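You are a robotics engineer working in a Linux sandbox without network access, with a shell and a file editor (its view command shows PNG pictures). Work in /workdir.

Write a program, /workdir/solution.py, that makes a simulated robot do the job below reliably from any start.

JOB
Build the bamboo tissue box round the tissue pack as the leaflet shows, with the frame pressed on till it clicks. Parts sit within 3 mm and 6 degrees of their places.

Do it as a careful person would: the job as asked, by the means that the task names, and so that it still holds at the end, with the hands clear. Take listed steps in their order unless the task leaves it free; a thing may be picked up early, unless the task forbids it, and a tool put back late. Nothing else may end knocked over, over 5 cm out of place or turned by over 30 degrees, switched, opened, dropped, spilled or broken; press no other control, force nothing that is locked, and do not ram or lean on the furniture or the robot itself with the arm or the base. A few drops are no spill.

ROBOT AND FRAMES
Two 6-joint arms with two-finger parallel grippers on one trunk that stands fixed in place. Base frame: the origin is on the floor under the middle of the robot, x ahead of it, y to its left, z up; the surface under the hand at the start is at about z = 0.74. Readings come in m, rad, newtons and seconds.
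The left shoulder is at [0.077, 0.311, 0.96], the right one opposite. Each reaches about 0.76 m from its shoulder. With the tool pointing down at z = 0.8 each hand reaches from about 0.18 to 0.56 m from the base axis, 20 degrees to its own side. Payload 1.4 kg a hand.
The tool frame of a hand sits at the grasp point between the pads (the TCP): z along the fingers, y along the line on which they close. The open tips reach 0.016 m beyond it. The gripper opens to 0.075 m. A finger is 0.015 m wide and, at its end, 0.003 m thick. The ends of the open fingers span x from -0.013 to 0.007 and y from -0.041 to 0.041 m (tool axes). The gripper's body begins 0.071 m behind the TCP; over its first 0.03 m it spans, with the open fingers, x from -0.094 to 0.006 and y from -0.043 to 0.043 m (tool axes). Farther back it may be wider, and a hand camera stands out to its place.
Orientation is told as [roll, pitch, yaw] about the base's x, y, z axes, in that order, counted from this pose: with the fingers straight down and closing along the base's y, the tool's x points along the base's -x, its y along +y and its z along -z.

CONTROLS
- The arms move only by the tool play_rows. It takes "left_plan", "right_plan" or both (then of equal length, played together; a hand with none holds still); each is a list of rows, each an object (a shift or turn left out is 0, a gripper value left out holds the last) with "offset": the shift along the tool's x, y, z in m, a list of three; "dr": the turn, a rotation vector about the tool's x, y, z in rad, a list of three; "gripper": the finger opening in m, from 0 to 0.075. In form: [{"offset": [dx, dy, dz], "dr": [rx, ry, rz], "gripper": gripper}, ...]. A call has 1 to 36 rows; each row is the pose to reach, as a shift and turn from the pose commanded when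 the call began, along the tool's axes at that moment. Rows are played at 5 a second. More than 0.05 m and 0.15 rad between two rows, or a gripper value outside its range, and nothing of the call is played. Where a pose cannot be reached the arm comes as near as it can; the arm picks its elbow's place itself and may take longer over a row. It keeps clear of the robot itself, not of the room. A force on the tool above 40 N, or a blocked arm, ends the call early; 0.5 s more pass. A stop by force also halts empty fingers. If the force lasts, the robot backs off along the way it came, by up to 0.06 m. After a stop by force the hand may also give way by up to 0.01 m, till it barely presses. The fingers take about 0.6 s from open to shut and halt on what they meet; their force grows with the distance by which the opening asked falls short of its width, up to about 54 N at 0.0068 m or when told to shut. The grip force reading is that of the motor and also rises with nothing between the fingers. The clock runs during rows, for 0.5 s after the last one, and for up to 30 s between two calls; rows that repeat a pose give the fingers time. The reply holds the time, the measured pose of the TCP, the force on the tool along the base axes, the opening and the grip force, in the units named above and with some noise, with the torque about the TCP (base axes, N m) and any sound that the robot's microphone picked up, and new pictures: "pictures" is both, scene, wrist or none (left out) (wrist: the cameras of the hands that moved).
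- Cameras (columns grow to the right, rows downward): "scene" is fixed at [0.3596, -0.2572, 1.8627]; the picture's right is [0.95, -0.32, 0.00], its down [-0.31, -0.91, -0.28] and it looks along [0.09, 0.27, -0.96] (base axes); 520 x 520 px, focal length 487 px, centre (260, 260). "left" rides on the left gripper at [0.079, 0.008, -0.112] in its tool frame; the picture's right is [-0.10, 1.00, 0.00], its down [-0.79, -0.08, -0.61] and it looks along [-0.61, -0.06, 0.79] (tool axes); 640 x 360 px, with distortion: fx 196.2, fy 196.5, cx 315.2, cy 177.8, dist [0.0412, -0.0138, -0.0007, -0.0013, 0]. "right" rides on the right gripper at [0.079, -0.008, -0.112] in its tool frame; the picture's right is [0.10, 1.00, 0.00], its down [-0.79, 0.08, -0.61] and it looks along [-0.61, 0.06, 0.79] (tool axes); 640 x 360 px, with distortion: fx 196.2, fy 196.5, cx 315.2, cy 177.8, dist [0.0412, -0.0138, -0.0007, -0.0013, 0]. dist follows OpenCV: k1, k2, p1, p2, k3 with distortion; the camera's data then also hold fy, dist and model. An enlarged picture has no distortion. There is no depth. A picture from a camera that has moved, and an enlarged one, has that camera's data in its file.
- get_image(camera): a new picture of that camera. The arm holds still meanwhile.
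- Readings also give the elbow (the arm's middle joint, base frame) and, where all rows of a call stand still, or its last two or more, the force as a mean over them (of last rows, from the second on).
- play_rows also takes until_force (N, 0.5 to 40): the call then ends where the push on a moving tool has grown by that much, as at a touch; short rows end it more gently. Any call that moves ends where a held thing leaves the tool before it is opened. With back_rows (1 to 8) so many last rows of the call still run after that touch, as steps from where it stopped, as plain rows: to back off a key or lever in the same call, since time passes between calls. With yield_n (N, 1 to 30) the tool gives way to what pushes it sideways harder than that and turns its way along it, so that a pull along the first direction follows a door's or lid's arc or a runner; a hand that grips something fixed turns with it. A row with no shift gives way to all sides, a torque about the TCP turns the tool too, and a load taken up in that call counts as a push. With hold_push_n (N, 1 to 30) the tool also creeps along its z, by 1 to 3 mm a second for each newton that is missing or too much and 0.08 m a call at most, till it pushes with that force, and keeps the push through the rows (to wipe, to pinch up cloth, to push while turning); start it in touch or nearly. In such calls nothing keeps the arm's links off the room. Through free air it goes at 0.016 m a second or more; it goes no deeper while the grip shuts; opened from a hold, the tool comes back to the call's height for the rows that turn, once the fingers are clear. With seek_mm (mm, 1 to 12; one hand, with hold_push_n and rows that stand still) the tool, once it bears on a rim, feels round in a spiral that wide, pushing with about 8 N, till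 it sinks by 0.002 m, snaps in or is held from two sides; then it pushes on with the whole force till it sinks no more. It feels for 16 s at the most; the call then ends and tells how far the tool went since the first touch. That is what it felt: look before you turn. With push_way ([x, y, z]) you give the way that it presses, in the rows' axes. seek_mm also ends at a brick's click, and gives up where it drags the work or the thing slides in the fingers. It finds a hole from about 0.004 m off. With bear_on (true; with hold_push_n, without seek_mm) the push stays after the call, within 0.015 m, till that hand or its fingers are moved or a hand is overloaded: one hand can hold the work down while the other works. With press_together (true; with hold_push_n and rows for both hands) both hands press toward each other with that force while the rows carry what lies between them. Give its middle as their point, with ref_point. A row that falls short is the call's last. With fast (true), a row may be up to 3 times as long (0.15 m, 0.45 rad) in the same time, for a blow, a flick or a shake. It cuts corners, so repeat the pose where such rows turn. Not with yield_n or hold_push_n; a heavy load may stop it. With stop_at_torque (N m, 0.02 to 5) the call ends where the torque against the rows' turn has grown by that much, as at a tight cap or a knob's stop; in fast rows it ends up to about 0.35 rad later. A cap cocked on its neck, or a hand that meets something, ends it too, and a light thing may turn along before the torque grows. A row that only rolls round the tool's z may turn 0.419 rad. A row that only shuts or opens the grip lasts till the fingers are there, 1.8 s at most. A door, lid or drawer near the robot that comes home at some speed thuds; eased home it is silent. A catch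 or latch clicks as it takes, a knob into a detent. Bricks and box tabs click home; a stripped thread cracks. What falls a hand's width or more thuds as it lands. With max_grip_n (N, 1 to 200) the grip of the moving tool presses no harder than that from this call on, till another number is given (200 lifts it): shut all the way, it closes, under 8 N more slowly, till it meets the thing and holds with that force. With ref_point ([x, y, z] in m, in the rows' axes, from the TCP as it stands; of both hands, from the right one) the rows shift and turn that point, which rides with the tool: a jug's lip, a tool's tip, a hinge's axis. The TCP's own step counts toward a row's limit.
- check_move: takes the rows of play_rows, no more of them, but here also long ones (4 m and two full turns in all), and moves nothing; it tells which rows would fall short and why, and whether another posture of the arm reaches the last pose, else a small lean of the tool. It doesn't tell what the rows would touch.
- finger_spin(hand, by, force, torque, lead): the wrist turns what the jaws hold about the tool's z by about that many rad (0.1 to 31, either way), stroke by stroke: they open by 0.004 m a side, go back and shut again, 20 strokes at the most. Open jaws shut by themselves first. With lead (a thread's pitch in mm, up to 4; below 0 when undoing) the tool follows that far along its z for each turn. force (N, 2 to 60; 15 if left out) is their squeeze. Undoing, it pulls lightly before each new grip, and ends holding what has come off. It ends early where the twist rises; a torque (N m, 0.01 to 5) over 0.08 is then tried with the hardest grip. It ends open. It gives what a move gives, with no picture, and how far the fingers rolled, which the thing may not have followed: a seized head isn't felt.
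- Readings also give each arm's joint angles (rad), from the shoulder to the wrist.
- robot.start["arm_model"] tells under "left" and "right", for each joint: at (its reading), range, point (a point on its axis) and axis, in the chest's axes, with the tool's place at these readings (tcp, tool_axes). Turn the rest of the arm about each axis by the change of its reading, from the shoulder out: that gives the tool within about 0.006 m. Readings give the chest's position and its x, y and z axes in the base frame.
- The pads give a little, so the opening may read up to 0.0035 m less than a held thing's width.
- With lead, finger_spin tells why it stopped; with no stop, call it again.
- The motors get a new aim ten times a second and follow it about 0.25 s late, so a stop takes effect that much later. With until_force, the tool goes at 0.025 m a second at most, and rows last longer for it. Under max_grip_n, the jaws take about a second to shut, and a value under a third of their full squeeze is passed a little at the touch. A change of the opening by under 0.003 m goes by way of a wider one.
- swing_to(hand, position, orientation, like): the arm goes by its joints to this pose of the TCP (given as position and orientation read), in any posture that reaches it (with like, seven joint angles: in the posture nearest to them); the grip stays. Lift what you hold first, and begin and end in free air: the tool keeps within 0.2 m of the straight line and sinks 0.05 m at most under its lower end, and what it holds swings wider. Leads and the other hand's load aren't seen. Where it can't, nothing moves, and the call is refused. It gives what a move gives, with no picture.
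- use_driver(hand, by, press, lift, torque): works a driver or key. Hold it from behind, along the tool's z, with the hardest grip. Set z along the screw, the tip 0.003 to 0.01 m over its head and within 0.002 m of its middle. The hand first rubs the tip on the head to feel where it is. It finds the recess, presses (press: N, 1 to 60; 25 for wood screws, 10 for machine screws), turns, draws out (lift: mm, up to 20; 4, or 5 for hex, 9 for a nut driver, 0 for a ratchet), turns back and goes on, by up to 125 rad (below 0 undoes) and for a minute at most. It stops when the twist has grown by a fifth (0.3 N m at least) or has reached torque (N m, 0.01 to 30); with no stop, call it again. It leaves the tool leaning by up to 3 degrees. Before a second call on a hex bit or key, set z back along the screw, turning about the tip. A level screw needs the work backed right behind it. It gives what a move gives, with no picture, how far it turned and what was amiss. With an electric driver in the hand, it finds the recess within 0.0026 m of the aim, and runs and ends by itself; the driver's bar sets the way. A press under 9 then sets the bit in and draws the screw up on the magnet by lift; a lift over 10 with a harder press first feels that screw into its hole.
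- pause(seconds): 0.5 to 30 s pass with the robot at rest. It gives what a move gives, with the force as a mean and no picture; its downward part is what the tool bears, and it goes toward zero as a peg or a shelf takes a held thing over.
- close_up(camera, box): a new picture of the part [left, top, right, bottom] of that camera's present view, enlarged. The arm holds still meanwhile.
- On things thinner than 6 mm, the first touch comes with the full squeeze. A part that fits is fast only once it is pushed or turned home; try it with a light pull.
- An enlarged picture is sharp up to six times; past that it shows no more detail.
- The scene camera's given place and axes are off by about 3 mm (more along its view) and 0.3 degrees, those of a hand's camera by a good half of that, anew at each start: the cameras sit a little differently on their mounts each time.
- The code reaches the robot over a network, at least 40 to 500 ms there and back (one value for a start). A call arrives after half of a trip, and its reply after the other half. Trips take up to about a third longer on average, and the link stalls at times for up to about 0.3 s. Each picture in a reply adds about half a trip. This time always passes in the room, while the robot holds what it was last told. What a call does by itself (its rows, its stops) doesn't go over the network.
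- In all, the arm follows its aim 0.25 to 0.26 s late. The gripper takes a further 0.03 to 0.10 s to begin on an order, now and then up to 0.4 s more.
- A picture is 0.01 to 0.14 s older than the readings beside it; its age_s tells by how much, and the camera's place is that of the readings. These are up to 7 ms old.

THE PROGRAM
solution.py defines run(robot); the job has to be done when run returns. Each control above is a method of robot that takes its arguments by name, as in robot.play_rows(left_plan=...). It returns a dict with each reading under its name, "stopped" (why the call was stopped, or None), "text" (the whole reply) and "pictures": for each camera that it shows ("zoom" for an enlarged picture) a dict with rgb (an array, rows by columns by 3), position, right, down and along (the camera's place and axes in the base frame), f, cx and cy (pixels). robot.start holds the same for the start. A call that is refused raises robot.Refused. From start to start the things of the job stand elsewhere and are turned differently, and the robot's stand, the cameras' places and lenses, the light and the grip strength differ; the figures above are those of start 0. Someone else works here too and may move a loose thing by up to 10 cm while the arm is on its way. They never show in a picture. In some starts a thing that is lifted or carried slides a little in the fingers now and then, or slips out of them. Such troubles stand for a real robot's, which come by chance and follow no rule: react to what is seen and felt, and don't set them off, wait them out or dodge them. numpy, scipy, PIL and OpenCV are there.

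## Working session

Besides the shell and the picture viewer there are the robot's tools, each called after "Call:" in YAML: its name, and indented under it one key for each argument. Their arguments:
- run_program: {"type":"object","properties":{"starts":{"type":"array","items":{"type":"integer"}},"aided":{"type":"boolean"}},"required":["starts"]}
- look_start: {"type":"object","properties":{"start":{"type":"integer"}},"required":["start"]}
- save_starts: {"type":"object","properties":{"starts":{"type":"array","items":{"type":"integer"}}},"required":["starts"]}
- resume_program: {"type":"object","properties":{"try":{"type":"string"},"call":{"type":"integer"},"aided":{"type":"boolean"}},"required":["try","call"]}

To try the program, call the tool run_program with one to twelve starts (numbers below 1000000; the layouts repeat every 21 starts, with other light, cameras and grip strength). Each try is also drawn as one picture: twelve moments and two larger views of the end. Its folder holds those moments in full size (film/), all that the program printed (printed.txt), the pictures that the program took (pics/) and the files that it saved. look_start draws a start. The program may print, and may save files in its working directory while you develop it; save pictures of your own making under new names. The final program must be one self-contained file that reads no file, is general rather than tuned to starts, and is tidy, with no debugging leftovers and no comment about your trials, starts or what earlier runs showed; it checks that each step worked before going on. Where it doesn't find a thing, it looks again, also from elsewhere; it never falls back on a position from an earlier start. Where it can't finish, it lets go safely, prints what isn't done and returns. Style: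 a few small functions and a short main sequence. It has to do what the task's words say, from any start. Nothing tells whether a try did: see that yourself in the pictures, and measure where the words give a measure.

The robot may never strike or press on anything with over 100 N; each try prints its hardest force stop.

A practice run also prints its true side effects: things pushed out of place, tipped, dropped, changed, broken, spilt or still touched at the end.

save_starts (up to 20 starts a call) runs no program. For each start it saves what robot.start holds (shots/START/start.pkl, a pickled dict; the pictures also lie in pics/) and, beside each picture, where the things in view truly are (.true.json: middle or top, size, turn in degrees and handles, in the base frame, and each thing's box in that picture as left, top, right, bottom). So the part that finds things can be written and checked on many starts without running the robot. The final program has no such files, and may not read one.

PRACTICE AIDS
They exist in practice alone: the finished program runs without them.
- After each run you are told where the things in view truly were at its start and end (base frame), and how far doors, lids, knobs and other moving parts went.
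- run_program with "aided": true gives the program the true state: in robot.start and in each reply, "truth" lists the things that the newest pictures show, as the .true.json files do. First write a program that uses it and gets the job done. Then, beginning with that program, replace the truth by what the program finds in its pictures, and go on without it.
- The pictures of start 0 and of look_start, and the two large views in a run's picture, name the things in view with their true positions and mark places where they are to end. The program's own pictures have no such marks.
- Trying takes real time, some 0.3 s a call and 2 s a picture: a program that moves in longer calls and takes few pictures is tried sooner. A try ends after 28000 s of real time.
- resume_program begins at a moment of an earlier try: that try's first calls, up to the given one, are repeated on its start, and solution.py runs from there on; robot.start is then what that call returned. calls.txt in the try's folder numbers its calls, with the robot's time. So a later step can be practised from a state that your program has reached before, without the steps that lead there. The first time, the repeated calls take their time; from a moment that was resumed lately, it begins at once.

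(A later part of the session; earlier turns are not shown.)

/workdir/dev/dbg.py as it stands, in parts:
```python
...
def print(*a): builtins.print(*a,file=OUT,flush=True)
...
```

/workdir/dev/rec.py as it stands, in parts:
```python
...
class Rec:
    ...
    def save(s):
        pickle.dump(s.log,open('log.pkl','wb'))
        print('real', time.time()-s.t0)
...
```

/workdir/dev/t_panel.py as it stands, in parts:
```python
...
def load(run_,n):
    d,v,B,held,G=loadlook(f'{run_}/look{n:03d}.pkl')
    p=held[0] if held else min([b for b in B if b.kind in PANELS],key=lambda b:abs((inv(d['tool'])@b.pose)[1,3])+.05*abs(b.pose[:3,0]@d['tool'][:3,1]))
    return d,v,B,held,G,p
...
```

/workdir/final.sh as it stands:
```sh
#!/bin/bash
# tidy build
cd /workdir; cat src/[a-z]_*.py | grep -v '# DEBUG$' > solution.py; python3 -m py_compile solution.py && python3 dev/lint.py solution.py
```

```bash
cd /workdir; cat src/f_plan.py
```

```text
# ---------------------------------------------------------------- planning grasps and moves

Grasp = namedtuple("Grasp", "tool width gap cost lying", defaults=[False])
Move = namedtuple("Move", "arm grasp place cost")
Pull = namedtuple("Pull", "arm tool stroke")
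Rake = namedtuple("Rake", "arm part grip")

# For each hold: quarter turns, offset across the part, width there, opening, height of the tips, slides along it, cost.
HOLDS = {
    "board": [((0,), 0, 72, 75, 16, (0, 10, 20), 0)],
    "pack": [((0,), 0, 58, 71, 22, (0, 17, 34), 0)],
    "post": [((0, 1), 0, 20, 34, 48, (0,), 0)],
    "plate": [((0,), 0, 56, 66, 1.5, (0, 15, 30), 0), ((0, 2), 21, 14, 30, 1.5, (0,), 0.2)],
    "short panel": [((0,), 0, 4, 16, 61, (0, 12, 24), 0)],
    "long panel": [((0,), 0, 4, 16, 61, (0, 18, 36), 0)],
    "frame": [((0, 2), 49.5, 21, 36, 1.5, (0, 16, 32), 0), ((1, 3), 64.5, 21, 36, 1.5, (0, 18), 0.2)],
    "lid": [((0, 2), 30, 32, 48, 7.5, (0,), 0), ((1, 3), 45, 32, 50, 7.5, (0,), 0.5)],
    "rack": [((0, 2), 72.9, 14.2, 17.1, 13.5, (0, 24, 48), 0)],
    "stand": [((0,), 0, 50, 66, 6, (0, 55, 100), 0)],
}
TILTS = (0, 0.2, 0.4, 0.55, 0.7, 0.8, 0.95, -0.2, -0.4)
HOOKS = ((0, 0), (0.3, 0), (0.55, 0), (0.75, 0), (0.6, 1.57), (0.6, -1.57), (0.8, 1.57), (0.8, -1.57), (0.92, 1.57),
         (0.92, -1.57), (1.02, 1.4), (1.02, -1.4), (1.1, 1.3), (1.1, -1.3))
SLIPPERY = ("pack",)
HOLDERS = {"post": "stand", "short panel": "rack", "long panel": "rack"}
WORK_AREA = np.array([(0.19, -0.58), (0.9, 0.58)])
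HANDIEST = np.array([0.3, 0.0])
EASY, FAR = 0.7, 0.68


def on_tips(point, tool, tips=blades(0.0)):
    """The tool, turned as it is, with the lowest edge of its shut fingers, or of other tips, at this point."""
    tips = tips @ tool[:3, :3].T
    lowest = tips[tips[:, 2] < tips[:, 2].min() + 0.0005]
    return pose(point - np.r_[lowest[:, :2].mean(axis=0), lowest[:, 2].min()], tool[:3, :3])


@functools.cache
def grasps(kind):
    """The ways to hold a part, in its own frame."""
    out = []
    for quarters, offset, width, gap, height, slides, cost in HOLDS[kind]:
        for quarter, slide, flip, tilt in itertools.product(quarters, {s * d for d in slides for s in (-1, 1)}, (0, 1), TILTS):
            tool = tool_at((0, 0, 0), flip * math.pi, tilt)
            tool = shifted(pose((0, 0, on_tips(np.zeros(3), tool)[2, 3]), tool[:3, :3]), np.array([slide, offset, height]) / 1000)
            tool = shifted(tool, -tool[:3, 2] * (1, 1, 0) * (0.002 if kind == "post" else 0.009))
            out.append(Grasp(flat(0, 0, 0, quarter * math.pi / 2) @ tool, width / 1000, gap / 1000, cost + tilt ** 2 + abs(slide) / 80))
    return out


@functools.cache
def lying_grasps():
    """The ways to hold a post that lies on its side; those that slant toward its peg can stand it up."""
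    lying, turns = pose(Z * 0.01, rot(Y * math.pi / 2)), itertools.product((0, math.pi), (0.8, 0.7, 0.55, 0.3, 0, -0.4, -0.5))
    tools = [on_tips(np.array([0.042, 0, 0.003]), tool_at((0, 0, 0), yaw, tilt)) for yaw, tilt in turns]
    return [Grasp(inv(turned(lying, quarter)) @ tool, 0.02, 0.036, 0.6 + 0.15 * tool[2, 2], True) for quarter in range(4) for tool in tools]


def free_spot(kind, at, relief):
    points = apply(at, hull_points(kind))
    points[:, 2] = TABLE + 0.006
    return relief.clears(points, wide=True) and ((points[:, :2] > WORK_AREA[0]) & (points[:, :2] < WORK_AREA[1])).all()


def accessible(arm, kind, at, grasp, relief):
    """Whether the arm can bring the part down to this pose from above, or take it up from there."""
    tool, cargo = at @ grasp.tool, apply(inv(grasp.tool), hull_points(kind))
    if not arm.fits(tool, grasp.gap, relief):
        return False
    way = arm.way_up(tool, cargo)
    if way is None:
        return False
    for lower, upper in zip(way, way[1:]):
        drawn_in = np.abs(upper - tool)[:2, 3].max() > 1e-6
        if drawn_in and not all(relief.clears(apply(t, cargo), wide=True) and arm.fits(t, grasp.gap, relief) for t in (lower, upper)):
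            return False
    return True


def catches(body, way):
    """Points behind those top edges of a part by which it can be drawn this way, each with its distance from the edge."""
    edges = body.shape.edges
    edges = edges[(np.abs(edges[:, [5, 8]]).max(axis=1) < 0.01) & (edges[:, 11] > 0.5) & (edges[:, 2] > 0.005)][::2]
    points, normals = apply(body.pose, edges[:, :3]), edges[:, 6:9] @ body.pose[:3, :3].T
    askew = np.abs(np.cross(points - body.pose[:3, 3], way)[:, 2]) / 0.03 + 8 * (1 + normals @ way)
    return [(points[k] + normals[k] * back - Z * depth, back) for k in np.argsort(askew)[:(askew < 1.3).sum()]
            for back, depth in ((0.008, 0.006), (0.014, 0.006), (0.019, 0.005))]


def distance(point, *hands):
    """How far a point lies from the shoulder of this hand, or else from the nearer one."""
    return min(norm(point[:2] - SHOULDER[hand][:2]) for hand in hands or SHOULDER)


def tightness(room):
    return 2.5 * max(0.0, 0.25 - room) if room > 0.035 else math.inf


class Planner:
    """Chooses arms, grasps and places from what the bench holds."""

    def __init__(self, bench, arms):
        self.bench, self.arms, self.site = bench, arms, flat(*HANDIEST, TABLE, math.pi / 4)

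    def choose_site(self):
        """Finds the handiest place for the box that the stand and the rack leave free."""
        relief = Relief(self.bench.all(*HOLDERS.values()))
        relief.wide = grown(relief.wide, 0.02)
        shifts = sorted(itertools.product(np.arange(0, 0.13, 0.01), np.arange(-0.14, 0.15, 0.01)), key=norm)
        sites = (flat(*(HANDIEST + shift), TABLE, math.pi / 4) for shift in shifts)
        self.site = next((at for at in sites if free_spot("board", at, relief)), self.site)

    def on_site(self, body):
        relief = Relief([body])
        relief.wide = grown(relief.wide, 0.012)
        return not free_spot("board", self.site, relief)

    def relief(self, body):
        return Relief(self.bench.without(*self.bench.group(body), *(arm.load for arm in self.arms)))

    def ranked(self, kind, at):
        """Each arm's grasps that are within its reach at this pose, the easiest first."""
        options = lying_grasps() if kind == "post" and not upright(at) else grasps(kind)
        moves = [Move(arm, grasp, at, grasp.cost + tightness(arm.room(at @ grasp.tool))) for arm in self.arms for grasp in options]
        return sorted((move for move in moves if move.cost < math.inf), key=lambda move: move.cost)

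    def takes(self, kind, at, relief):
        return (move for move in self.ranked(kind, at) if accessible(move.arm, kind, at, move.grasp, relief))

    def holds(self, body):
        """The grasp in which a part is held, or else those in which it can be taken."""
        held = [Move(arm, arm.grasp, None, 0.0) for arm in self.arms if arm.load is body]
        return held or list(self.takes(body.kind, body.pose, self.relief(body)))

    def carry(self, body, places, takes):
        """The easiest way to bring a part to one of these places in one grasp, or None."""
        relief = self.relief(body)
        moves = [take._replace(place=at, cost=take.cost + tightness(take.arm.room(at @ take.grasp.tool)))
                 for take in takes for at in places]
        moves = sorted((move for move in moves if move.cost < math.inf), key=lambda move: move.cost)
        return next((move for move in moves if accessible(move.arm, body.kind, move.place, move.grasp, relief)), None)

    def spots(self, body):
        """Free places in a part's holder, or on the table if it has none."""
        if body.kind not in HOLDERS:
            return self.table_spots(body)
        holder, others = self.bench.all(HOLDERS[body.kind])[0], self.bench.without(body)
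        homes = [part.pose for part in as_packed(holder.kind, holder.pose)[1:]]
        homes = [at for at in homes if all(norm(at[:3, 3] - other.pose[:3, 3]) > 0.015 for other in others)]
        return [turned(at, quarter) for at in homes for quarter in range(0, 4, 1 if body.kind == "post" else 2)]

    def table_spots(self, body):
        """Free places on the table for a part, or for a post on its side, those that are handy for an arm first."""
        relief = Relief(self.bench.without(body))
        attitude = inv(levelled(body.pose)) @ landed("post", body.pose, Z, []) if body.kind == "post" else np.eye(4)
        relief.wide = grown(relief.wide, 0.016)
        grid = itertools.product(np.arange(0.26, 0.56, 0.04), np.arange(-0.48, 0.5, 0.04), np.arange(12) * math.pi / 6)
        spots = [flat(x, y, TABLE, yaw) @ attitude for x, y, yaw in grid if norm(self.site[:2, 3] - (x, y)) > 0.21]
        spots = [at for at in spots if free_spot(body.kind, at, relief)]
        return sorted(spots, key=lambda at: abs(distance(at[:3, 3]) - 0.38) + 0.3 * norm(at[:3, 3] - body.pose[:3, 3]))

    def stage(self, body, places, limit, takes):
        """A move to a free spot from which the part can go on to one of these places at less than the given cost."""
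        relief = self.relief(body)
        finals = [move for at in places for move in self.ranked(body.kind, at)
                  if move.cost < limit and accessible(move.arm, body.kind, at, move.grasp, relief)]
        for spot in self.spots(body)[:400] if takes and finals else ():
            onward = (m for m in finals if m.cost + tightness(m.arm.room(spot @ m.grasp.tool)) < limit)
            move = self.carry(body, [spot], takes[:12])
            if move and any(accessible(m.arm, body.kind, spot, m.grasp, relief) for m in onward):
                return move
        return None

    def stand_up(self, post):
        """A move that brings a post from the bare table into its stand, else one that lays it where that can be done; or None."""
        takes, holes, relief = self.holds(post), self.spots(post), self.relief(post)
        turns = filter(None, (self.carry(post, [spot], takes) for spot in self.table_spots(post)[:400]))
        turns = (move for move in turns if self.carry(post, holes, [t for t in self.takes("post", move.place, relief) if t.cost < EASY]))
        level = all(arm.load is not post for arm in self.arms) and free_spot("post", post.pose, relief)
        return level and self.carry(post, holes, takes) or next(turns, None)

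    def slides(self, body, bearings=range(75, 300, 15)):
        """Shifts over the table that meet nothing, as a rule toward the robot or sideways."""
        relief = self.relief(body)
        for way in (rot(Z * math.radians(bearing)) @ X for bearing in bearings):
            shifts = (way * length for length in np.arange(0.015, 0.25, 0.015))
            yield from itertools.takewhile(lambda shift: free_spot(body.kind, shifted(body.pose, shift), relief), shifts)

    def nearer(self, body):
        """Shifts of a part's holder that bring the part within reach, short ones to easy grasps first."""
        group = self.bench.group(body.base)
        options = [(shift, self.ranked(body.kind, shifted(body.pose, shift))[:8]) for shift in self.slides(body.base)]
        for shift, moves in sorted((pair for pair in options if pair[1]), key=lambda pair: pair[1][0].cost + 5 * norm(pair[0])):
            relief = Relief(self.bench.without(*group) + [Body(b.kind, shifted(b.pose, shift)) for b in group if b is not body])
            if any(accessible(move.arm, body.kind, move.place, move.grasp, relief) for move in moves):
                yield shift

    def freeing(self, body, holder):
        """Shifts of a holder that make room to grasp a part beside it, short ones first."""
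        group = self.bench.group(holder)
        for shift in sorted(self.slides(holder, range(0, 360, 30)), key=lambda shift: abs(norm(shift) - 0.035))[:30]:
            relief = Relief(self.bench.without(body, *group) + moved_to(group, shifted(holder.pose, 0.7 * shift)))
            if any(self.takes(body.kind, body.pose, relief)):
                yield shift

    def handier(self, body, places):
        """Shifts of a part's holder after which the part is easily carried to one of these places."""
        for shift in itertools.islice(self.nearer(body), 40):
            move = self.carry(body, places, self.ranked(body.kind, shifted(body.pose, shift))[:8])
            if move and move.cost < 0.7 * EASY:
                yield shift

    def hook(self, body, stroke, rake):
        """A way to catch an edge of a part and draw it along, with shut fingers or with a part held as a rake; or None."""
        own, others, points = Relief([body]), self.relief(body), catches(body, stroke / norm(stroke))
        tips = apply(rake.grip, rake.part.shape.edges[:, :3]) if rake else blades(0.0)
        middle = body.pose[:3, 3]
        arms = [arm for arm in ([rake.arm] if rake else self.arms) if distance(middle, arm.hand) < distance(middle) + 0.08]
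        for (pitch, roll), arm, (point, back) in itertools.product(HOOKS, arms, points):
            out = middle - SHOULDER[arm.hand]
            tool = on_tips(point, tool_at((0, 0, 0), math.atan2(out[1], out[0]), pitch) @ flat(0, 0, 0, roll), tips)
            whole = stroke * (1 + back / norm(stroke))
            path = [shifted(tool, whole * share) for share in np.linspace(0, 1, 6)]
            if (all(arm.room(t) > 0.03 for t in path) and own.clears(apply(tool, tips)) and arm.way_up(tool, tips)
                    and all(arm.fits(t, 0.0, others) and others.clears(apply(t, tips)) for t in path)):
                return Pull(arm, tool, whole)
        return None

    def pull(self, body, rake=None):
        """A stroke that takes a part well along a free way to where it is easily grasped, with the hand upright if it can be."""
        relief = self.relief(body)
        grid = np.array(list(itertools.product(np.arange(-0.3, 0.05, 0.02), np.arange(-0.22, 0.23, 0.02), [0])))
        grid = grid[[free_spot(body.kind, shifted(body.pose, shift), relief) for shift in grid]]
        takes = (next(self.takes(body.kind, shifted(body.pose, shift), relief), None) for shift in grid)
        costs, steps = np.array([take.cost if take else math.inf for take in takes]), norm(grid - grid[:, None], axis=2)
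        for _ in range(25):
            costs = np.where(steps < 0.03, costs + 5 * steps, math.inf).min(axis=1, initial=math.inf)

        def left(shift):
            hops, out = norm(grid - shift, axis=1), distance(body.pose[:3, 3] + shift)
            return (costs + 5 * hops)[hops < 0.025].min(initial=10 + 5 * out) + 40 * max(0.0, out - max(FAR, distance(body.pose[:3, 3])))

        shifts = self.slides(body, math.degrees(yaw_of(body.pose)) + np.arange(4) * 90) if body.kind in SLIPPERY else self.slides(body)
        strokes = [shift for shift in shifts if norm(shift) < 0.095 and left(shift) < left(np.zeros(3)) - 0.04]
        pulls = ((stroke, self.hook(body, stroke, rake)) for stroke in sorted(strokes, key=left))
        pulls = itertools.islice(((left(stroke) + 4 * pull.tool[2, 2], pull) for stroke, pull in pulls if pull), 5)
        return min(pulls, key=lambda pair: pair[0], default=(0, None))[1]

    def remote(self, body):
        """Whether a part lies so far off that bare fingers would hardly catch it."""
        if distance(body.pose[:3, 3]) < FAR or self.holds(body):
            return False
        pull = self.pull(body)
        return pull is None or -pull.tool[2, 2] < math.cos(0.85)

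    def borrow(self, body):
        """A part from a holder that would serve as a rake for a remote one, and the move that takes it; or None twice."""
        hand = min(SIDE, key=lambda hand: distance(body.pose[:3, 3], hand))
        parts = [part for holder in self.bench.all(*HOLDERS.values()) for part in self.bench.group(holder)[1:]]
        loans = [(part, next((take for take in self.holds(part) if take.arm.hand == hand), None)) for part in parts]
        loans = sorted((loan for loan in loans if loan[1]), key=lambda loan: loan[1].cost)[:3]
        return next(((part, take) for part, take in loans if self.pull(body, Rake(take.arm, part, inv(take.grasp.tool)))), (None, None))

    def tow(self, holder, shifts):
        """A move that slides a stand or a rack by the first of these shifts that an arm can manage, or None."""
        takes, relief = list(self.takes(holder.kind, holder.pose, Relief(self.bench.without(holder)))), self.relief(holder)
        for shift in shifts if takes else ():
            way = between(holder.pose, shifted(holder.pose, shift), 0.02)
            move = self.carry(holder, way[-1:], takes)
            if move and all(move.arm.fits(at @ move.grasp.tool, move.grasp.gap, relief) for at in way):
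                return move
        return None
```

```bash
cd /workdir; ./final.sh; cp solution.py dev/solution_053.py; grep -c "DEBUG\|open(\|pickle" solution.py; md5sum solution.py
```

```text
2180 lines; longest 140 ; prints 2
0
f37c8b043c409623ede8e08d8eee54ef  solution.py
```

Call:
run_program:
  starts: [445,446,447,448,449,450,451,452,453,454,455,456]

```text
start 445: the program ran to its end; ended at 897 s after 511 calls; force stops 0; side effects: none; picture: runs/053_start445/film.png
truly, at the start (base frame, m): floor board middle [0.432, 0.122, 0.751], turned -53.0 degrees; grooved post middle [0.524, 0.434, 0.794], turned -84.0 degrees; grooved post middle [0.53, 0.38, 0.794], turned 6.0 degrees; grooved post middle [0.536, 0.325, 0.794], turned 6.0 degrees; grooved post middle [0.542, 0.27, 0.794], turned 96.0 degrees; short panel middle [0.558, -0.085, 0.783], turned -115.0 degrees; short panel middle [0.596, -0.103, 0.783], turned -115.0 degrees; long panel middle [0.634, -0.121, 0.783], turned -115.0 degrees; long panel middle [0.672, -0.139, 0.783], turned -115.0 degrees; tissue pack middle [0.394, 0.316, 0.765], turned -4.0 degrees; press plate middle [0.71, 0.482, 0.745], turned 139.0 degrees; slotted lid middle [0.631, 0.074, 0.747], turned -107.0 degrees; box frame middle [0.504, -0.316, 0.746], turned -98.0 degrees; post stand middle [0.533, 0.352, 0.749], turned -84.0 degrees
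truly, at the end (base frame, m): floor board middle [0.3, 0.005, 0.751], turned 45.0 degrees; grooved post middle [0.29, -0.075, 0.792], turned -134.0 degrees; grooved post middle [0.381, 0.016, 0.792], turned -45.0 degrees; short panel middle [0.256, -0.04, 0.793], turned -45.0 degrees; short panel middle [0.346, 0.05, 0.793], turned -45.0 degrees; long panel middle [0.336, -0.029, 0.793], turned -135.0 degrees; long panel middle [0.267, 0.04, 0.793], turned -135.0 degrees; tissue pack middle [0.301, 0.004, 0.781], turned 45.0 degrees; press plate middle [0.3, 0.004, 0.811], turned -135.0 degrees; slotted lid middle [0.301, 0.005, 0.844], turned -135.0 degrees; box frame middle [0.3, 0.005, 0.837], turned -135.0 degrees

start 446: the program ran to its end; ended at 825 s after 511 calls; force stops 0; side effects: none; picture: runs/053_start446/film.png
truly, at the start (base frame, m): floor board middle [0.478, 0.133, 0.751], turned -118.0 degrees; grooved post middle [0.356, 0.436, 0.794], turned -65.0 degrees; grooved post middle [0.379, 0.386, 0.794], turned 25.0 degrees; grooved post middle [0.403, 0.336, 0.794], turned 25.0 degrees; grooved post middle [0.426, 0.286, 0.794], turned 115.0 degrees; short panel middle [0.515, -0.116, 0.783], turned -81.0 degrees; short panel middle [0.556, -0.11, 0.783], turned -81.0 degrees; long panel middle [0.598, -0.103, 0.783], turned -81.0 degrees; long panel middle [0.639, -0.097, 0.783], turned -81.0 degrees; tissue pack middle [0.634, 0.312, 0.765], turned -115.0 degrees; press plate middle [0.527, 0.406, 0.745], turned -102.0 degrees; slotted lid middle [0.664, 0.164, 0.747], turned 84.0 degrees; box frame middle [0.546, -0.289, 0.746], turned 7.0 degrees; post stand middle [0.391, 0.361, 0.749], turned -65.0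 degrees; panel rack middle [0.577, -0.106, 0.75], turned -81.0 degrees
truly, at the end (base frame, m): floor board middle [0.3, 0.009, 0.751], turned -135.0 degrees; grooved post middle [0.29, -0.072, 0.792], turned -135.0 degrees; grooved post middle [0.38, 0.019, 0.792], turned -45.0 degrees; grooved post middle [0.311, 0.088, 0.792], turned 46.0 degrees; grooved post middle [0.22, -0.003, 0.792], turned 135.0 degrees; short panel middle [0.256, -0.037, 0.793], turned -45.0 degrees; short panel middle [0.346, 0.054, 0.793], turned 136.0 degrees; long panel middle [0.336, -0.026, 0.793], turned 45.0 degrees; long panel middle [0.266, 0.042, 0.793], turned 45.0 degrees; tissue pack middle [0.3, 0.008, 0.781], turned -135.0 degrees; press plate middle [0.3, 0.008, 0.811], turned -135.0 degrees; slotted lid middle [0.3, 0.009, 0.844], turned 45.0 degrees; box frame middle [0.3, 0.009, 0.837], turned 45.0 degrees

start 447: the program ran to its end; ended at 789 s after 463 calls; force stops 0; side effects: none; picture: runs/053_start447/film.png
truly, at the start (base frame, m): floor board middle [0.368, -0.034, 0.751], turned -152.0 degrees; grooved post middle [0.444, 0.27, 0.794], turned -103.0 degrees; grooved post middle [0.431, 0.217, 0.794], turned -13.0 degrees; grooved post middle [0.419, 0.163, 0.794], turned -13.0 degrees; grooved post middle [0.406, 0.11, 0.794], turned 77.0 degrees; short panel middle [0.412, -0.275, 0.783], turned -76.0 degrees; short panel middle [0.453, -0.265, 0.783], turned -76.0 degrees; long panel middle [0.493, -0.255, 0.783], turned -76.0 degrees; long panel middle [0.534, -0.245, 0.783], turned -76.0 degrees; tissue pack middle [0.645, 0.097, 0.765], turned 43.0 degrees; press plate middle [0.604, 0.245, 0.745], turned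 -12.0 degrees; slotted lid middle [0.623, -0.041, 0.747], turned -22.0 degrees; box frame middle [0.423, -0.499, 0.746], turned -74.0 degrees; post stand middle [0.425, 0.19, 0.749], turned -103.0 degrees; panel rack middle [0.473, -0.26, 0.75], turned -76.0 degrees
truly, at the end (base frame, m): floor board middle [0.3, 0.004, 0.751], turned -135.0 degrees; grooved post middle [0.22, -0.007, 0.792], turned 135.0 degrees; grooved post middle [0.311, 0.084, 0.792], turned 45.0 degrees; grooved post middle [0.38, 0.014, 0.792], turned -45.0 degrees; grooved post middle [0.29, -0.076, 0.792], turned -136.0 degrees; short panel middle [0.256, -0.042, 0.793], turned 135.0 degrees; short panel middle [0.346, 0.048, 0.793], turned 135.0 degrees; long panel middle [0.336, -0.031, 0.793], turned 45.0 degrees; long panel middle [0.266, 0.038, 0.793], turned 45.0 degrees; tissue pack middle [0.3, 0.003, 0.781], turned 45.0 degrees; press plate middle [0.3, 0.005, 0.811], turned 45.0 degrees; slotted lid middle [0.301, 0.004, 0.844], turned 45.0 degrees; box frame middle [0.3, 0.004, 0.837], turned 45.0 degrees

start 448: the program ran to its end; ended at 1052 s after 513 calls; force stops 0; side effects: none; picture: runs/053_start448/film.png
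truly, at the start (base frame, m): floor board middle [0.396, 0.004, 0.751], turned -155.0 degrees; grooved post middle [0.444, 0.332, 0.794], turned -75.0 degrees; grooved post middle [0.458, 0.279, 0.794], turned 15.0 degrees; grooved post middle [0.473, 0.226, 0.794], turned 15.0 degrees; grooved post middle [0.487, 0.173, 0.794], turned 105.0 degrees; short panel middle [0.457, -0.237, 0.783], turned -70.0 degrees; short panel middle [0.496, -0.222, 0.783], turned -70.0 degrees; long panel middle [0.536, -0.208, 0.783], turned -70.0 degrees; long panel middle [0.575, -0.193, 0.783], turned -70.0 degrees; tissue pack middle [0.604, -0.031, 0.765], turned 96.0 degrees; press plate middle [0.72, 0.333, 0.745], turned -80.0 degrees; slotted lid middle [0.755, 0.088, 0.747], turned -57.0 degrees; box frame middle [0.753, -0.174, 0.746], turned 88.0 degrees; post stand middle [0.466, 0.252, 0.749], turned -75.0 degrees
truly, at the end (base frame, m): floor board middle [0.307, 0.007, 0.751], turned -135.0 degrees; grooved post middle [0.387, 0.018, 0.792], turned -46.0 degrees; grooved post middle [0.318, 0.087, 0.792], turned 45.0 degrees; grooved post middle [0.227, -0.003, 0.792], turned 134.0 degrees; short panel middle [0.262, -0.037, 0.793], turned 135.0 degrees; short panel middle [0.352, 0.053, 0.793], turned 135.0 degrees; long panel middle [0.341, -0.027, 0.793], turned -135.0 degrees; long panel middle [0.273, 0.042, 0.793], turned -135.0 degrees; tissue pack middle [0.306, 0.007, 0.781], turned 45.0 degrees; press plate middle [0.307, 0.009, 0.811], turned 45.0 degrees; slotted lid middle [0.307, 0.008, 0.844], turned -135.0 degrees; box frame middle [0.307, 0.007, 0.837], turned -135.0 degrees

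start 449: the program ran to its end; ended at 1077 s after 594 calls; force stops 0; side effects: none; picture: runs/053_start449/film.png
truly, at the start (base frame, m): floor board middle [0.734, 0.1, 0.751], turned 27.0 degrees; grooved post middle [0.496, 0.303, 0.794], turned -97.0 degrees; grooved post middle [0.49, 0.248, 0.794], turned -7.0 degrees; grooved post middle [0.483, 0.193, 0.794], turned -7.0 degrees; grooved post middle [0.476, 0.139, 0.794], turned 83.0 degrees; short panel middle [0.492, -0.158, 0.783], turned -110.0 degrees; short panel middle [0.531, -0.172, 0.783], turned -110.0 degrees; long panel middle [0.571, -0.187, 0.783], turned -110.0 degrees; long panel middle [0.61, -0.201, 0.783], turned -110.0 degrees; tissue pack middle [0.576, 0.363, 0.765], turned -95.0 degrees; press plate middle [0.374, -0.01, 0.745], turned 161.0 degrees; slotted lid middle [0.751, -0.166, 0.747], turned -26.0 degrees; box frame middle [0.449, -0.389, 0.746], turned -109.0 degrees; post stand middle [0.486, 0.221, 0.749], turned -97.0 degrees; panel rack middle [0.551, -0.179, 0.75], turned -110.0 degrees
truly, at the end (base frame, m): floor board middle [0.294, 0.0, 0.751], turned 45.0 degrees; grooved post middle [0.214, -0.012, 0.792], turned 135.0 degrees; grooved post middle [0.304, 0.079, 0.792], turned 45.0 degrees; grooved post middle [0.374, 0.011, 0.792], turned -46.0 degrees; grooved post middle [0.284, -0.081, 0.792], turned -135.0 degrees; short panel middle [0.249, -0.047, 0.793], turned 135.0 degrees; short panel middle [0.339, 0.044, 0.793], turned 135.0 degrees; long panel middle [0.329, -0.035, 0.793], turned -135.0 degrees; long panel middle [0.259, 0.034, 0.793], turned -135.0 degrees; tissue pack middle [0.294, 0.0, 0.781], turned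 45.0 degrees; press plate middle [0.294, -0.001, 0.811], turned -134.0 degrees; slotted lid middle [0.294, -0.002, 0.844], turned 45.0 degrees; box frame middle [0.294, 0.0, 0.837], turned -134.0 degrees

start 450: the program ran to its end; ended at 930 s after 482 calls; force stops 0; side effects: none; picture: runs/053_start450/film.png
truly, at the start (base frame, m): floor board middle [0.519, 0.055, 0.751], turned -9.0 degrees; grooved post middle [0.391, 0.372, 0.794], turned -108.0 degrees; grooved post middle [0.373, 0.32, 0.794], turned -18.0 degrees; grooved post middle [0.356, 0.268, 0.794], turned -18.0 degrees; grooved post middle [0.339, 0.215, 0.794], turned 72.0 degrees; short panel middle [0.469, -0.148, 0.783], turned -93.0 degrees; short panel middle [0.511, -0.15, 0.783], turned -93.0 degrees; long panel middle [0.553, -0.152, 0.783], turned -93.0 degrees; long panel middle [0.595, -0.155, 0.783], turned -93.0 degrees; tissue pack middle [0.704, 0.236, 0.765], turned -89.0 degrees; press plate middle [0.669, 0.443, 0.745], turned 174.0 degrees; slotted lid middle [0.566, 0.249, 0.747], turned 65.0 degrees; box frame middle [0.486, -0.352, 0.746], turned -141.0 degrees; post stand middle [0.365, 0.294, 0.749], turned -108.0 degrees; panel rack middle [0.532, -0.151, 0.75], turned -93.0 degrees
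truly, at the end (base frame, m): floor board middle [0.307, 0.002, 0.751], turned 45.0 degrees; grooved post middle [0.227, -0.009, 0.792], turned 135.0 degrees; grooved post middle [0.318, 0.081, 0.792], turned 45.0 degrees; grooved post middle [0.387, 0.012, 0.792], turned -45.0 degrees; grooved post middle [0.296, -0.078, 0.792], turned -136.0 degrees; short panel middle [0.262, -0.044, 0.793], turned 135.0 degrees; short panel middle [0.353, 0.046, 0.793], turned 134.0 degrees; long panel middle [0.343, -0.033, 0.793], turned 45.0 degrees; long panel middle [0.273, 0.036, 0.793], turned 45.0 degrees; tissue pack middle [0.308, 0.001, 0.781], turned 45.0 degrees; press plate middle [0.307, 0.001, 0.811], turned 45.0 degrees; slotted lid middle [0.306, 0.001, 0.844], turned 45.0 degrees; box frame middle [0.307, 0.002, 0.837], turned -135.0 degrees

start 451: the program ran to its end; ended at 732 s after 451 calls; force stops 0; side effects: none; picture: runs/053_start451/film.png
truly, at the start (base frame, m): floor board middle [0.36, 0.062, 0.751], turned -177.0 degrees; grooved post middle [0.37, 0.327, 0.794], turned -65.0 degrees; grooved post middle [0.393, 0.277, 0.794], turned 25.0 degrees; grooved post middle [0.416, 0.227, 0.794], turned 25.0 degrees; grooved post middle [0.439, 0.177, 0.794], turned 115.0 degrees; short panel middle [0.452, -0.095, 0.783], turned -90.0 degrees; short panel middle [0.494, -0.095, 0.783], turned -90.0 degrees; long panel middle [0.536, -0.095, 0.783], turned -90.0 degrees; long panel middle [0.578, -0.095, 0.783], turned -90.0 degrees; tissue pack middle [0.6, 0.29, 0.765], turned -84.0 degrees; press plate middle [0.643, 0.446, 0.745], turned 46.0 degrees; slotted lid middle [0.552, 0.065, 0.747], turned -105.0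 degrees; box frame middle [0.486, -0.278, 0.746], turned 83.0 degrees; post stand middle [0.405, 0.252, 0.749], turned -65.0 degrees; panel rack middle [0.515, -0.095, 0.75], turned -90.0 degrees
truly, at the end (base frame, m): floor board middle [0.311, 0.011, 0.751], turned -135.0 degrees; grooved post middle [0.3, -0.069, 0.792], turned -135.0 degrees; grooved post middle [0.391, 0.022, 0.792], turned -45.0 degrees; grooved post middle [0.321, 0.091, 0.792], turned 45.0 degrees; grooved post middle [0.231, 0.0, 0.792], turned 134.0 degrees; short panel middle [0.266, -0.035, 0.793], turned 135.0 degrees; short panel middle [0.357, 0.056, 0.793], turned 135.0 degrees; long panel middle [0.346, -0.023, 0.793], turned -135.0 degrees; long panel middle [0.277, 0.046, 0.793], turned -135.0 degrees; tissue pack middle [0.312, 0.011, 0.781], turned 45.0 degrees; press plate middle [0.311, 0.011, 0.811], turned -135.0 degrees; slotted lid middle [0.311, 0.012, 0.844], turned -135.0 degrees; box frame middle [0.311, 0.011, 0.837], turned 45.0 degrees

start 452: the program ran to its end; ended at 786 s after 473 calls; force stops 0; side effects: none; picture: runs/053_start452/film.png
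truly, at the start (base frame, m): floor board middle [0.372, 0.042, 0.751], turned 107.0 degrees; grooved post middle [0.398, 0.44, 0.794], turned -95.0 degrees; grooved post middle [0.393, 0.385, 0.794], turned -5.0 degrees; grooved post middle [0.388, 0.33, 0.794], turned -5.0 degrees; grooved post middle [0.384, 0.275, 0.794], turned 85.0 degrees; short panel middle [0.501, -0.084, 0.783], turned -85.0 degrees; short panel middle [0.543, -0.08, 0.783], turned -85.0 degrees; long panel middle [0.584, -0.076, 0.783], turned -85.0 degrees; long panel middle [0.626, -0.073, 0.783], turned -85.0 degrees; tissue pack middle [0.527, 0.404, 0.765], turned -11.0 degrees; press plate middle [0.686, 0.436, 0.745], turned 125.0 degrees; slotted lid middle [0.557, 0.188, 0.747], turned -13.0 degrees; box frame middle [0.607, -0.268, 0.746], turned -162.0 degrees; panel rack middle [0.564, -0.078, 0.75], turned -85.0 degrees; post stand middle [0.391, 0.357, 0.749], turned -95.0 degrees
truly, at the end (base frame, m): floor board middle [0.305, -0.003, 0.751], turned -135.0 degrees; grooved post middle [0.225, -0.014, 0.792], turned 135.0 degrees; grooved post middle [0.315, 0.077, 0.792], turned 46.0 degrees; grooved post middle [0.385, 0.008, 0.792], turned -44.0 degrees; grooved post middle [0.295, -0.083, 0.792], turned -135.0 degrees; short panel middle [0.26, -0.049, 0.793], turned -44.0 degrees; long panel middle [0.271, 0.032, 0.793], turned 45.0 degrees; tissue pack middle [0.305, -0.003, 0.781], turned 46.0 degrees; press plate middle [0.306, -0.002, 0.811], turned 45.0 degrees; slotted lid middle [0.305, -0.003, 0.844], turned 45.0 degrees; box frame middle [0.305, -0.003, 0.837], turned -135.0 degrees

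start 453: the program ran to its end; ended at 820 s after 449 calls; force stops 0; side effects: none; picture: runs/053_start453/film.png
truly, at the start (base frame, m): floor board middle [0.322, -0.024, 0.751], turned 163.0 degrees; grooved post middle [0.49, 0.313, 0.794], turned -75.0 degrees; grooved post middle [0.504, 0.26, 0.794], turned 15.0 degrees; grooved post middle [0.518, 0.206, 0.794], turned 15.0 degrees; grooved post middle [0.532, 0.153, 0.794], turned 105.0 degrees; short panel middle [0.488, -0.199, 0.783], turned -88.0 degrees; short panel middle [0.53, -0.197, 0.783], turned -88.0 degrees; long panel middle [0.572, -0.195, 0.783], turned -88.0 degrees; long panel middle [0.614, -0.194, 0.783], turned -88.0 degrees; tissue pack middle [0.665, 0.329, 0.765], turned 145.0 degrees; press plate middle [0.503, 0.452, 0.745], turned 81.0 degrees; slotted lid middle [0.621, 0.013, 0.747], turned -101.0 degrees; box frame middle [0.614, -0.364, 0.746], turned -84.0 degrees; panel rack middle [0.551, -0.196, 0.75], turned -88.0 degrees; post stand middle [0.511, 0.233, 0.749], turned -75.0 degrees
truly, at the end (base frame, m): floor board middle [0.304, 0.0, 0.751], turned -135.0 degrees; grooved post middle [0.293, -0.08, 0.792], turned -134.0 degrees; grooved post middle [0.314, 0.08, 0.792], turned 45.0 degrees; grooved post middle [0.224, -0.01, 0.792], turned 136.0 degrees; short panel middle [0.259, -0.045, 0.793], turned 135.0 degrees; short panel middle [0.349, 0.046, 0.793], turned 135.0 degrees; long panel middle [0.338, -0.034, 0.793], turned 45.0 degrees; long panel middle [0.269, 0.034, 0.793], turned 45.0 degrees; tissue pack middle [0.302, 0.0, 0.781], turned 45.0 degrees; press plate middle [0.303, -0.001, 0.811], turned 45.0 degrees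; slotted lid middle [0.304, 0.001, 0.844], turned -135.0 degrees; box frame middle [0.304, 0.0, 0.837], turned -135.0 degrees

start 454: the program ran to its end; ended at 980 s after 486 calls; force stops 0; side effects: none; picture: runs/053_start454/film.png
truly, at the start (base frame, m): floor board middle [0.468, -0.092, 0.751], turned 14.0 degrees; grooved post middle [0.456, 0.193, 0.794], turned -58.0 degrees; grooved post middle [0.485, 0.146, 0.794], turned 32.0 degrees; grooved post middle [0.514, 0.099, 0.794], turned 32.0 degrees; grooved post middle [0.542, 0.052, 0.794], turned 122.0 degrees; short panel middle [0.435, -0.258, 0.783], turned -87.0 degrees; short panel middle [0.477, -0.255, 0.783], turned -87.0 degrees; long panel middle [0.519, -0.253, 0.783], turned -87.0 degrees; long panel middle [0.561, -0.251, 0.783], turned -87.0 degrees; tissue pack middle [0.383, 0.368, 0.765], turned 2.0 degrees; press plate middle [0.724, 0.08, 0.745], turned -92.0 degrees; slotted lid middle [0.71, 0.363, 0.747], turned -59.0 degrees; box frame middle [0.57, -0.418, 0.746], turned -15.0 degrees; panel rack middle [0.498, -0.254, 0.75], turned -87.0 degrees; post stand middle [0.499, 0.123, 0.749], turned -58.0 degrees
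truly, at the end (base frame, m): floor board middle [0.304, -0.008, 0.751], turned 45.0 degrees; grooved post middle [0.293, -0.088, 0.792], turned -135.0 degrees; grooved post middle [0.384, 0.003, 0.792], turned -45.0 degrees; grooved post middle [0.314, 0.072, 0.792], turned 47.0 degrees; grooved post middle [0.224, -0.018, 0.792], turned 135.0 degrees; short panel middle [0.259, -0.053, 0.793], turned 135.0 degrees; short panel middle [0.35, 0.038, 0.793], turned 135.0 degrees; long panel middle [0.338, -0.043, 0.793], turned 45.0 degrees; long panel middle [0.27, 0.027, 0.793], turned 45.0 degrees; tissue pack middle [0.303, -0.008, 0.781], turned 45.0 degrees; press plate middle [0.303, -0.008, 0.811], turned 45.0 degrees; slotted lid middle [0.304, -0.008, 0.844], turned 45.0 degrees; box frame middle [0.304, -0.008, 0.837], turned 45.0 degrees

start 455: the program ran to its end; ended at 1001 s after 478 calls; force stops 0; side effects: none; picture: runs/053_start455/film.png
truly, at the start (base frame, m): floor board middle [0.385, -0.03, 0.751], turned 101.0 degrees; grooved post middle [0.465, 0.427, 0.794], turned -90.0 degrees; grooved post middle [0.465, 0.372, 0.794], turned 0.0 degrees; grooved post middle [0.465, 0.317, 0.794], turned 0.0 degrees; grooved post middle [0.465, 0.262, 0.794], turned 90.0 degrees; short panel middle [0.537, -0.106, 0.783], turned -60.0 degrees; short panel middle [0.574, -0.085, 0.783], turned -60.0 degrees; long panel middle [0.61, -0.064, 0.783], turned -60.0 degrees; long panel middle [0.647, -0.043, 0.783], turned -60.0 degrees; tissue pack middle [0.422, 0.159, 0.765], turned 140.0 degrees; press plate middle [0.546, 0.309, 0.745], turned 88.0 degrees; slotted lid middle [0.649, 0.379, 0.747], turned -88.0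 degrees; box frame middle [0.549, -0.305, 0.746], turned 20.0 degrees; post stand middle [0.465, 0.345, 0.749], turned -90.0 degrees; panel rack middle [0.592, -0.074, 0.75], turned -60.0 degrees
truly, at the end (base frame, m): floor board middle [0.299, 0.001, 0.751], turned -135.0 degrees; grooved post middle [0.287, -0.078, 0.792], turned -135.0 degrees; grooved post middle [0.379, 0.012, 0.792], turned -45.0 degrees; grooved post middle [0.309, 0.081, 0.792], turned 44.0 degrees; grooved post middle [0.218, -0.009, 0.792], turned 135.0 degrees; short panel middle [0.253, -0.043, 0.793], turned 135.0 degrees; long panel middle [0.263, 0.036, 0.793], turned -135.0 degrees; tissue pack middle [0.299, 0.001, 0.781], turned -135.0 degrees; press plate middle [0.298, 0.001, 0.811], turned -135.0 degrees; slotted lid middle [0.299, 0.002, 0.844], turned 45.0 degrees; box frame middle [0.299, 0.001, 0.837], turned 44.0 degrees

start 456: the program ran to its end; ended at 967 s after 505 calls; force stops 0; side effects: none; picture: runs/053_start456/film.png
truly, at the start (base frame, m): floor board middle [0.478, -0.103, 0.751], turned -151.0 degrees; grooved post middle [0.52, 0.195, 0.794], turned -78.0 degrees; grooved post middle [0.532, 0.141, 0.794], turned 12.0 degrees; grooved post middle [0.544, 0.087, 0.794], turned 12.0 degrees; grooved post middle [0.556, 0.034, 0.794], turned 102.0 degrees; short panel middle [0.394, -0.307, 0.783], turned -79.0 degrees; short panel middle [0.436, -0.298, 0.783], turned -79.0 degrees; long panel middle [0.477, -0.29, 0.783], turned -79.0 degrees; long panel middle [0.518, -0.282, 0.783], turned -79.0 degrees; tissue pack middle [0.678, -0.037, 0.765], turned 49.0 degrees; press plate middle [0.278, 0.019, 0.745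], turned -54.0 degrees; slotted lid middle [0.752, 0.171, 0.747], turned -106.0 degrees; box frame middle [0.43, -0.457, 0.746], turned 177.0 degrees; panel rack middle [0.456, -0.294, 0.75], turned -79.0 degrees; post stand middle [0.538, 0.114, 0.749], turned -78.0 degrees
truly, at the end (base frame, m): floor board middle [0.303, 0.004, 0.751], turned -135.0 degrees; grooved post middle [0.293, -0.076, 0.792], turned -135.0 degrees; grooved post middle [0.383, 0.016, 0.792], turned -45.0 degrees; grooved post middle [0.313, 0.084, 0.792], turned 46.0 degrees; grooved post middle [0.224, -0.007, 0.792], turned 135.0 degrees; short panel middle [0.259, -0.041, 0.793], turned 136.0 degrees; short panel middle [0.349, 0.05, 0.793], turned 136.0 degrees; long panel middle [0.339, -0.031, 0.793], turned 45.0 degrees; long panel middle [0.269, 0.039, 0.793], turned 45.0 degrees; tissue pack middle [0.303, 0.005, 0.781], turned 46.0 degrees; press plate middle [0.302, 0.003, 0.811], turned 45.0 degrees; slotted lid middle [0.304, 0.005, 0.844], turned -134.0 degrees; box frame middle [0.303, 0.004, 0.837], turned -134.0 degrees
```

```bash
cd /workdir; cat runs/053_*/printed.txt; for d in runs/053_*; do echo "$d get_image at: $(grep get_image $d/calls.txt | awk '{print $1}' | tr '\n' ' ') scenes: $(ls $d/pics | grep scene.png | tr '\n' ' ')"; done; ls runs/053_start452/film; python3 - <<'E'
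from PIL import Image
ims=[Image.open(f'/workdir/runs/053_start{k}/film.png').convert('RGB') for k in (445,452,455)]
print(ims[0].size)
E
```

```text
runs/053_start445 get_image at: 5  scenes: 000_scene.png 006_scene.png 
runs/053_start446 get_image at: 5 67  scenes: 000_scene.png 007_scene.png 086_scene.png 
runs/053_start447 get_image at: 5 257 427  scenes: 000_scene.png 007_scene.png 294_scene.png 473_scene.png 
runs/053_start448 get_image at: 5  scenes: 000_scene.png 006_scene.png 
runs/053_start449 get_image at: 5 89 147 170  scenes: 000_scene.png 007_scene.png 112_scene.png 176_scene.png 200_scene.png 
runs/053_start450 get_image at: 5 437  scenes: 000_scene.png 007_scene.png 484_scene.png 
runs/053_start451 get_image at: 5  scenes: 000_scene.png 006_scene.png 
runs/053_start452 get_image at: 5 58  scenes: 000_scene.png 007_scene.png 075_scene.png 
runs/053_start453 get_image at: 5  scenes: 000_scene.png 007_scene.png 
runs/053_start454 get_image at: 5  scenes: 000_scene.png 007_scene.png 
runs/053_start455 get_image at: 5 216  scenes: 000_scene.png 007_scene.png 251_scene.png 
runs/053_start456 get_image at: 5  scenes: 000_scene.png 007_scene.png 
00_0s.png
01_19s.png
02_68s.png
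03_96s.png
04_142s.png
05_181s.png
06_265s.png
07_329s.png
08_460s.png
09_568s.png
10_742s.png
11_786s.png
(1280, 1000)
```

View /workdir/runs/053_start452/film.png

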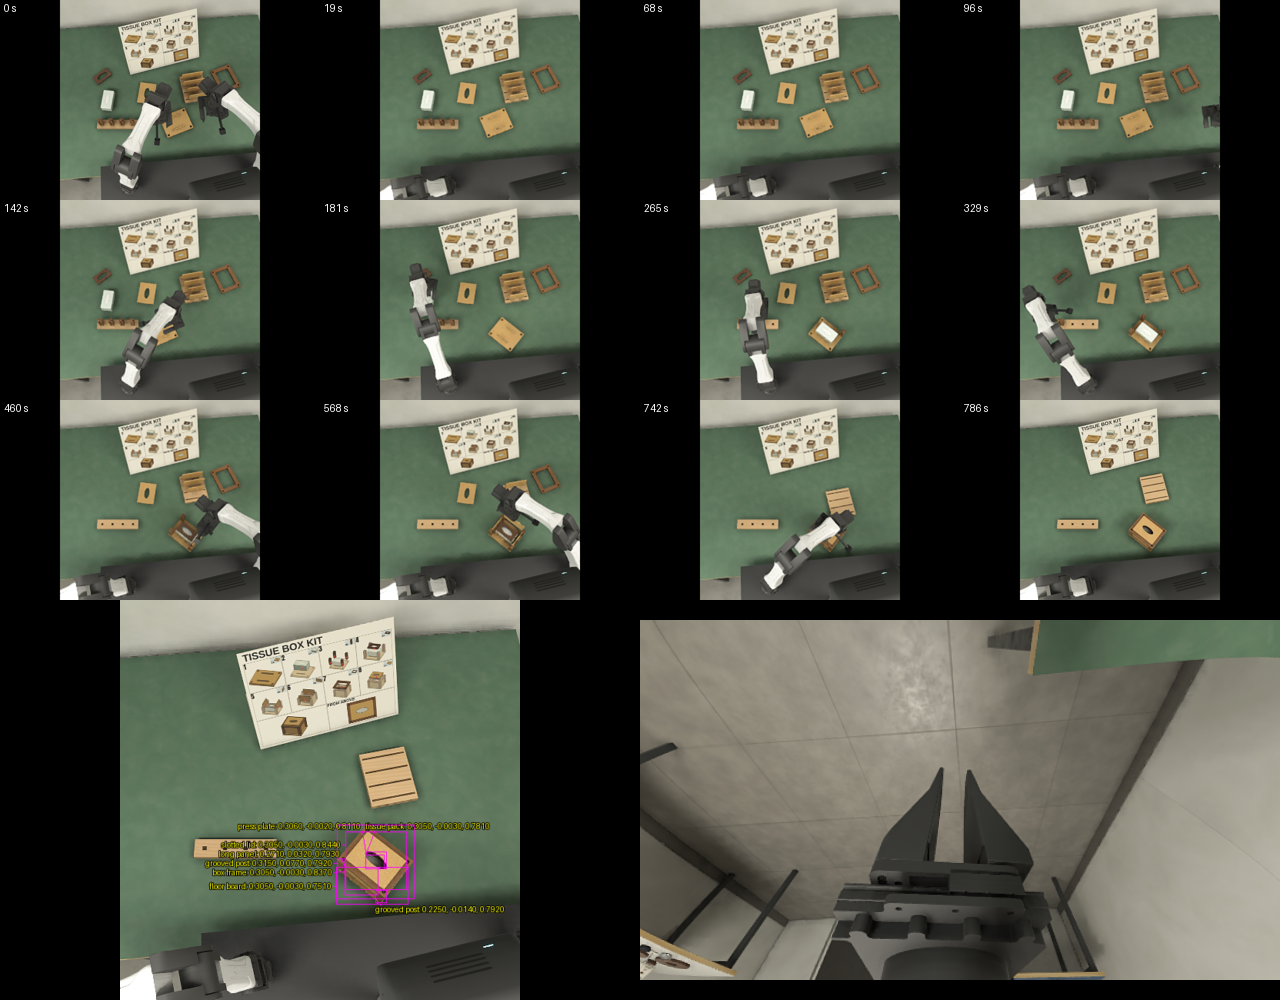

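```bash
cd /workdir; cat > dev/retry.py <<'E'
import sys,glob,os,json
from PIL import Image,ImageDraw
rows=[]
for d in sorted(glob.glob(f'runs/{sys.argv[1]}_*')):
    P=sorted(glob.glob(d+'/pics/*.png')); sc=[i for i,p in enumerate(P) if 'scene' in p and int(os.path.basename(p)[:3])>40]
    for i in sc: rows.append([(d[-3:]+' '+os.path.basename(p)[:3],p) for p in (P[i-2],P[i-1],P[i],P[min(i+1,len(P)-1)])])
W,H=340,250; cols=1 if len(rows)<=5 else 2
if cols==2: W,H=250,230
n=-(-len(rows)//cols); o=Image.new('RGB',(4*W*cols,H*n))
for r,row in enumerate(rows):
    for c,(t,p) in enumerate(row):
        m=Image.open(p).convert('RGB'); m.thumbnail((W-3,H-3)); ImageDraw.Draw(m).text((2,2),t,fill='yellow'); o.paste(m,(W*(c+4*(r//n)),H*(r%n)))
o.save('/tmp/a.jpg',quality=90)
E
python3 dev/retry.py 053; for k in 446:67 447:257 447:427 449:89 449:147 449:170 450:437 452:58 455:216; do n=${k#*:}; echo "$k: $(sed -n "$((n-7)),$((n+9))p" runs/053_start${k%:*}/calls.txt | awk '{printf "%s %s, ", $2, substr($4,1,5)}')"; done
python3 - <<'E'
import glob,json,os,numpy as np
from PIL import Image,ImageDraw
o=Image.new('RGB',(1800,3*255))
for r,k in enumerate((445,452,455)):
    L=[]
    for j in sorted(glob.glob(f'/workdir/runs/053_start{k}/pics/*zoom.json')):
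        c=json.load(open(j)); p=np.array(c['position']); a=np.array(c['along']); g=p+a*(0.8-p[2])/a[2]
        if p[2]<1.3 and np.linalg.norm(g[:2]-(.3,0))<.13: L.append(j[:-4]+'png')
    for c,p in enumerate([L[i] for i in (-10,-7,-6,-3)]):
        m=Image.open(p).convert('RGB'); m.thumbnail((448,252)); ImageDraw.Draw(m).text((2,2),f'{k} {os.path.basename(p)[:3]}',fill='yellow'); o.paste(m,(450*c,255*r))
o.save('/tmp/b.jpg',quality=90)
E
```

```text
446:67: 124.1 play_, 125.1 pause, 125.2 close, 127.7 play_, 128.8 play_, 135.8 play_, 136.6 swing, 136.7 get_i, 137.9 close, 145.2 play_, 146.3 pause, 146.3 close, 148.9 play_, 150.0 pause, 150.1 close, 151.3 play_, 153.1 play_, 
447:257: 429.8 pause, 429.9 close, 431.6 play_, 432.7 pause, 432.8 close, 441.1 play_, 441.9 play_, 442.0 get_i, 443.1 close, 443.7 close, 444.2 close, 445.1 close, 446.1 close, 447.2 close, 448.3 close, 449.1 close, 450.1 close, 
447:427: 718.2 pause, 718.4 close, 721.0 play_, 722.2 play_, 730.1 play_, 731.0 play_, 731.8 swing, 731.9 get_i, 732.7 close, 733.0 close, 733.9 close, 734.9 close, 735.9 close, 736.9 close, 737.9 close, 738.7 close, 739.7 close, 
449:89: 167.8 play_, 173.6 play_, 174.8 play_, 175.9 pause, 176.1 close, 184.1 play_, 185.1 play_, 185.2 get_i, 188.4 close, 189.6 close, 200.7 play_, 201.9 play_, 203.0 pause, 203.1 close, 205.7 play_, 206.8 pause, 206.9 close, 
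449:147: 275.6 play_, 276.8 pause, 276.9 close, 284.8 play_, 286.0 play_, 293.1 play_, 293.9 swing, 294.0 get_i, 296.6 close, 296.8 close, 297.2 close, 298.3 close, 299.5 close, 300.4 close, 301.2 close, 302.1 close, 303.1 close, 
449:170: 314.2 play_, 315.3 pause, 315.4 close, 318.0 play_, 319.2 pause, 319.3 close, 327.2 play_, 327.3 get_i, 330.3 close, 331.6 close, 338.7 play_, 339.8 pause, 339.9 close, 342.4 play_, 343.5 pause, 343.6 close, 344.8 play_, 
450:437: 811.3 pause, 811.6 close, 819.7 play_, 827.3 play_, 828.6 pause, 828.9 close, 836.4 play_, 836.7 get_i, 838.4 close, 846.6 play_, 847.9 pause, 848.2 close, 851.2 play_, 852.5 pause, 852.9 close, 854.4 play_, 856.4 play_, 
452:58: 121.0 play_, 122.1 pause, 122.3 close, 124.8 play_, 125.8 pause, 125.9 close, 133.6 play_, 133.6 get_i, 135.7 close, 142.3 play_, 143.3 pause, 143.4 close, 145.8 play_, 146.9 pause, 146.9 close, 148.1 play_, 150.1 play_, 
455:216: 420.5 close, 422.3 play_, 424.4 play_, 425.9 play_, 427.5 play_, 435.6 play_, 436.8 play_, 437.2 get_i, 439.4 close, 447.8 play_, 449.2 pause, 449.7 close, 452.9 play_, 454.3 pause, 454.7 close, 456.4 play_, 458.5 play_, 
```

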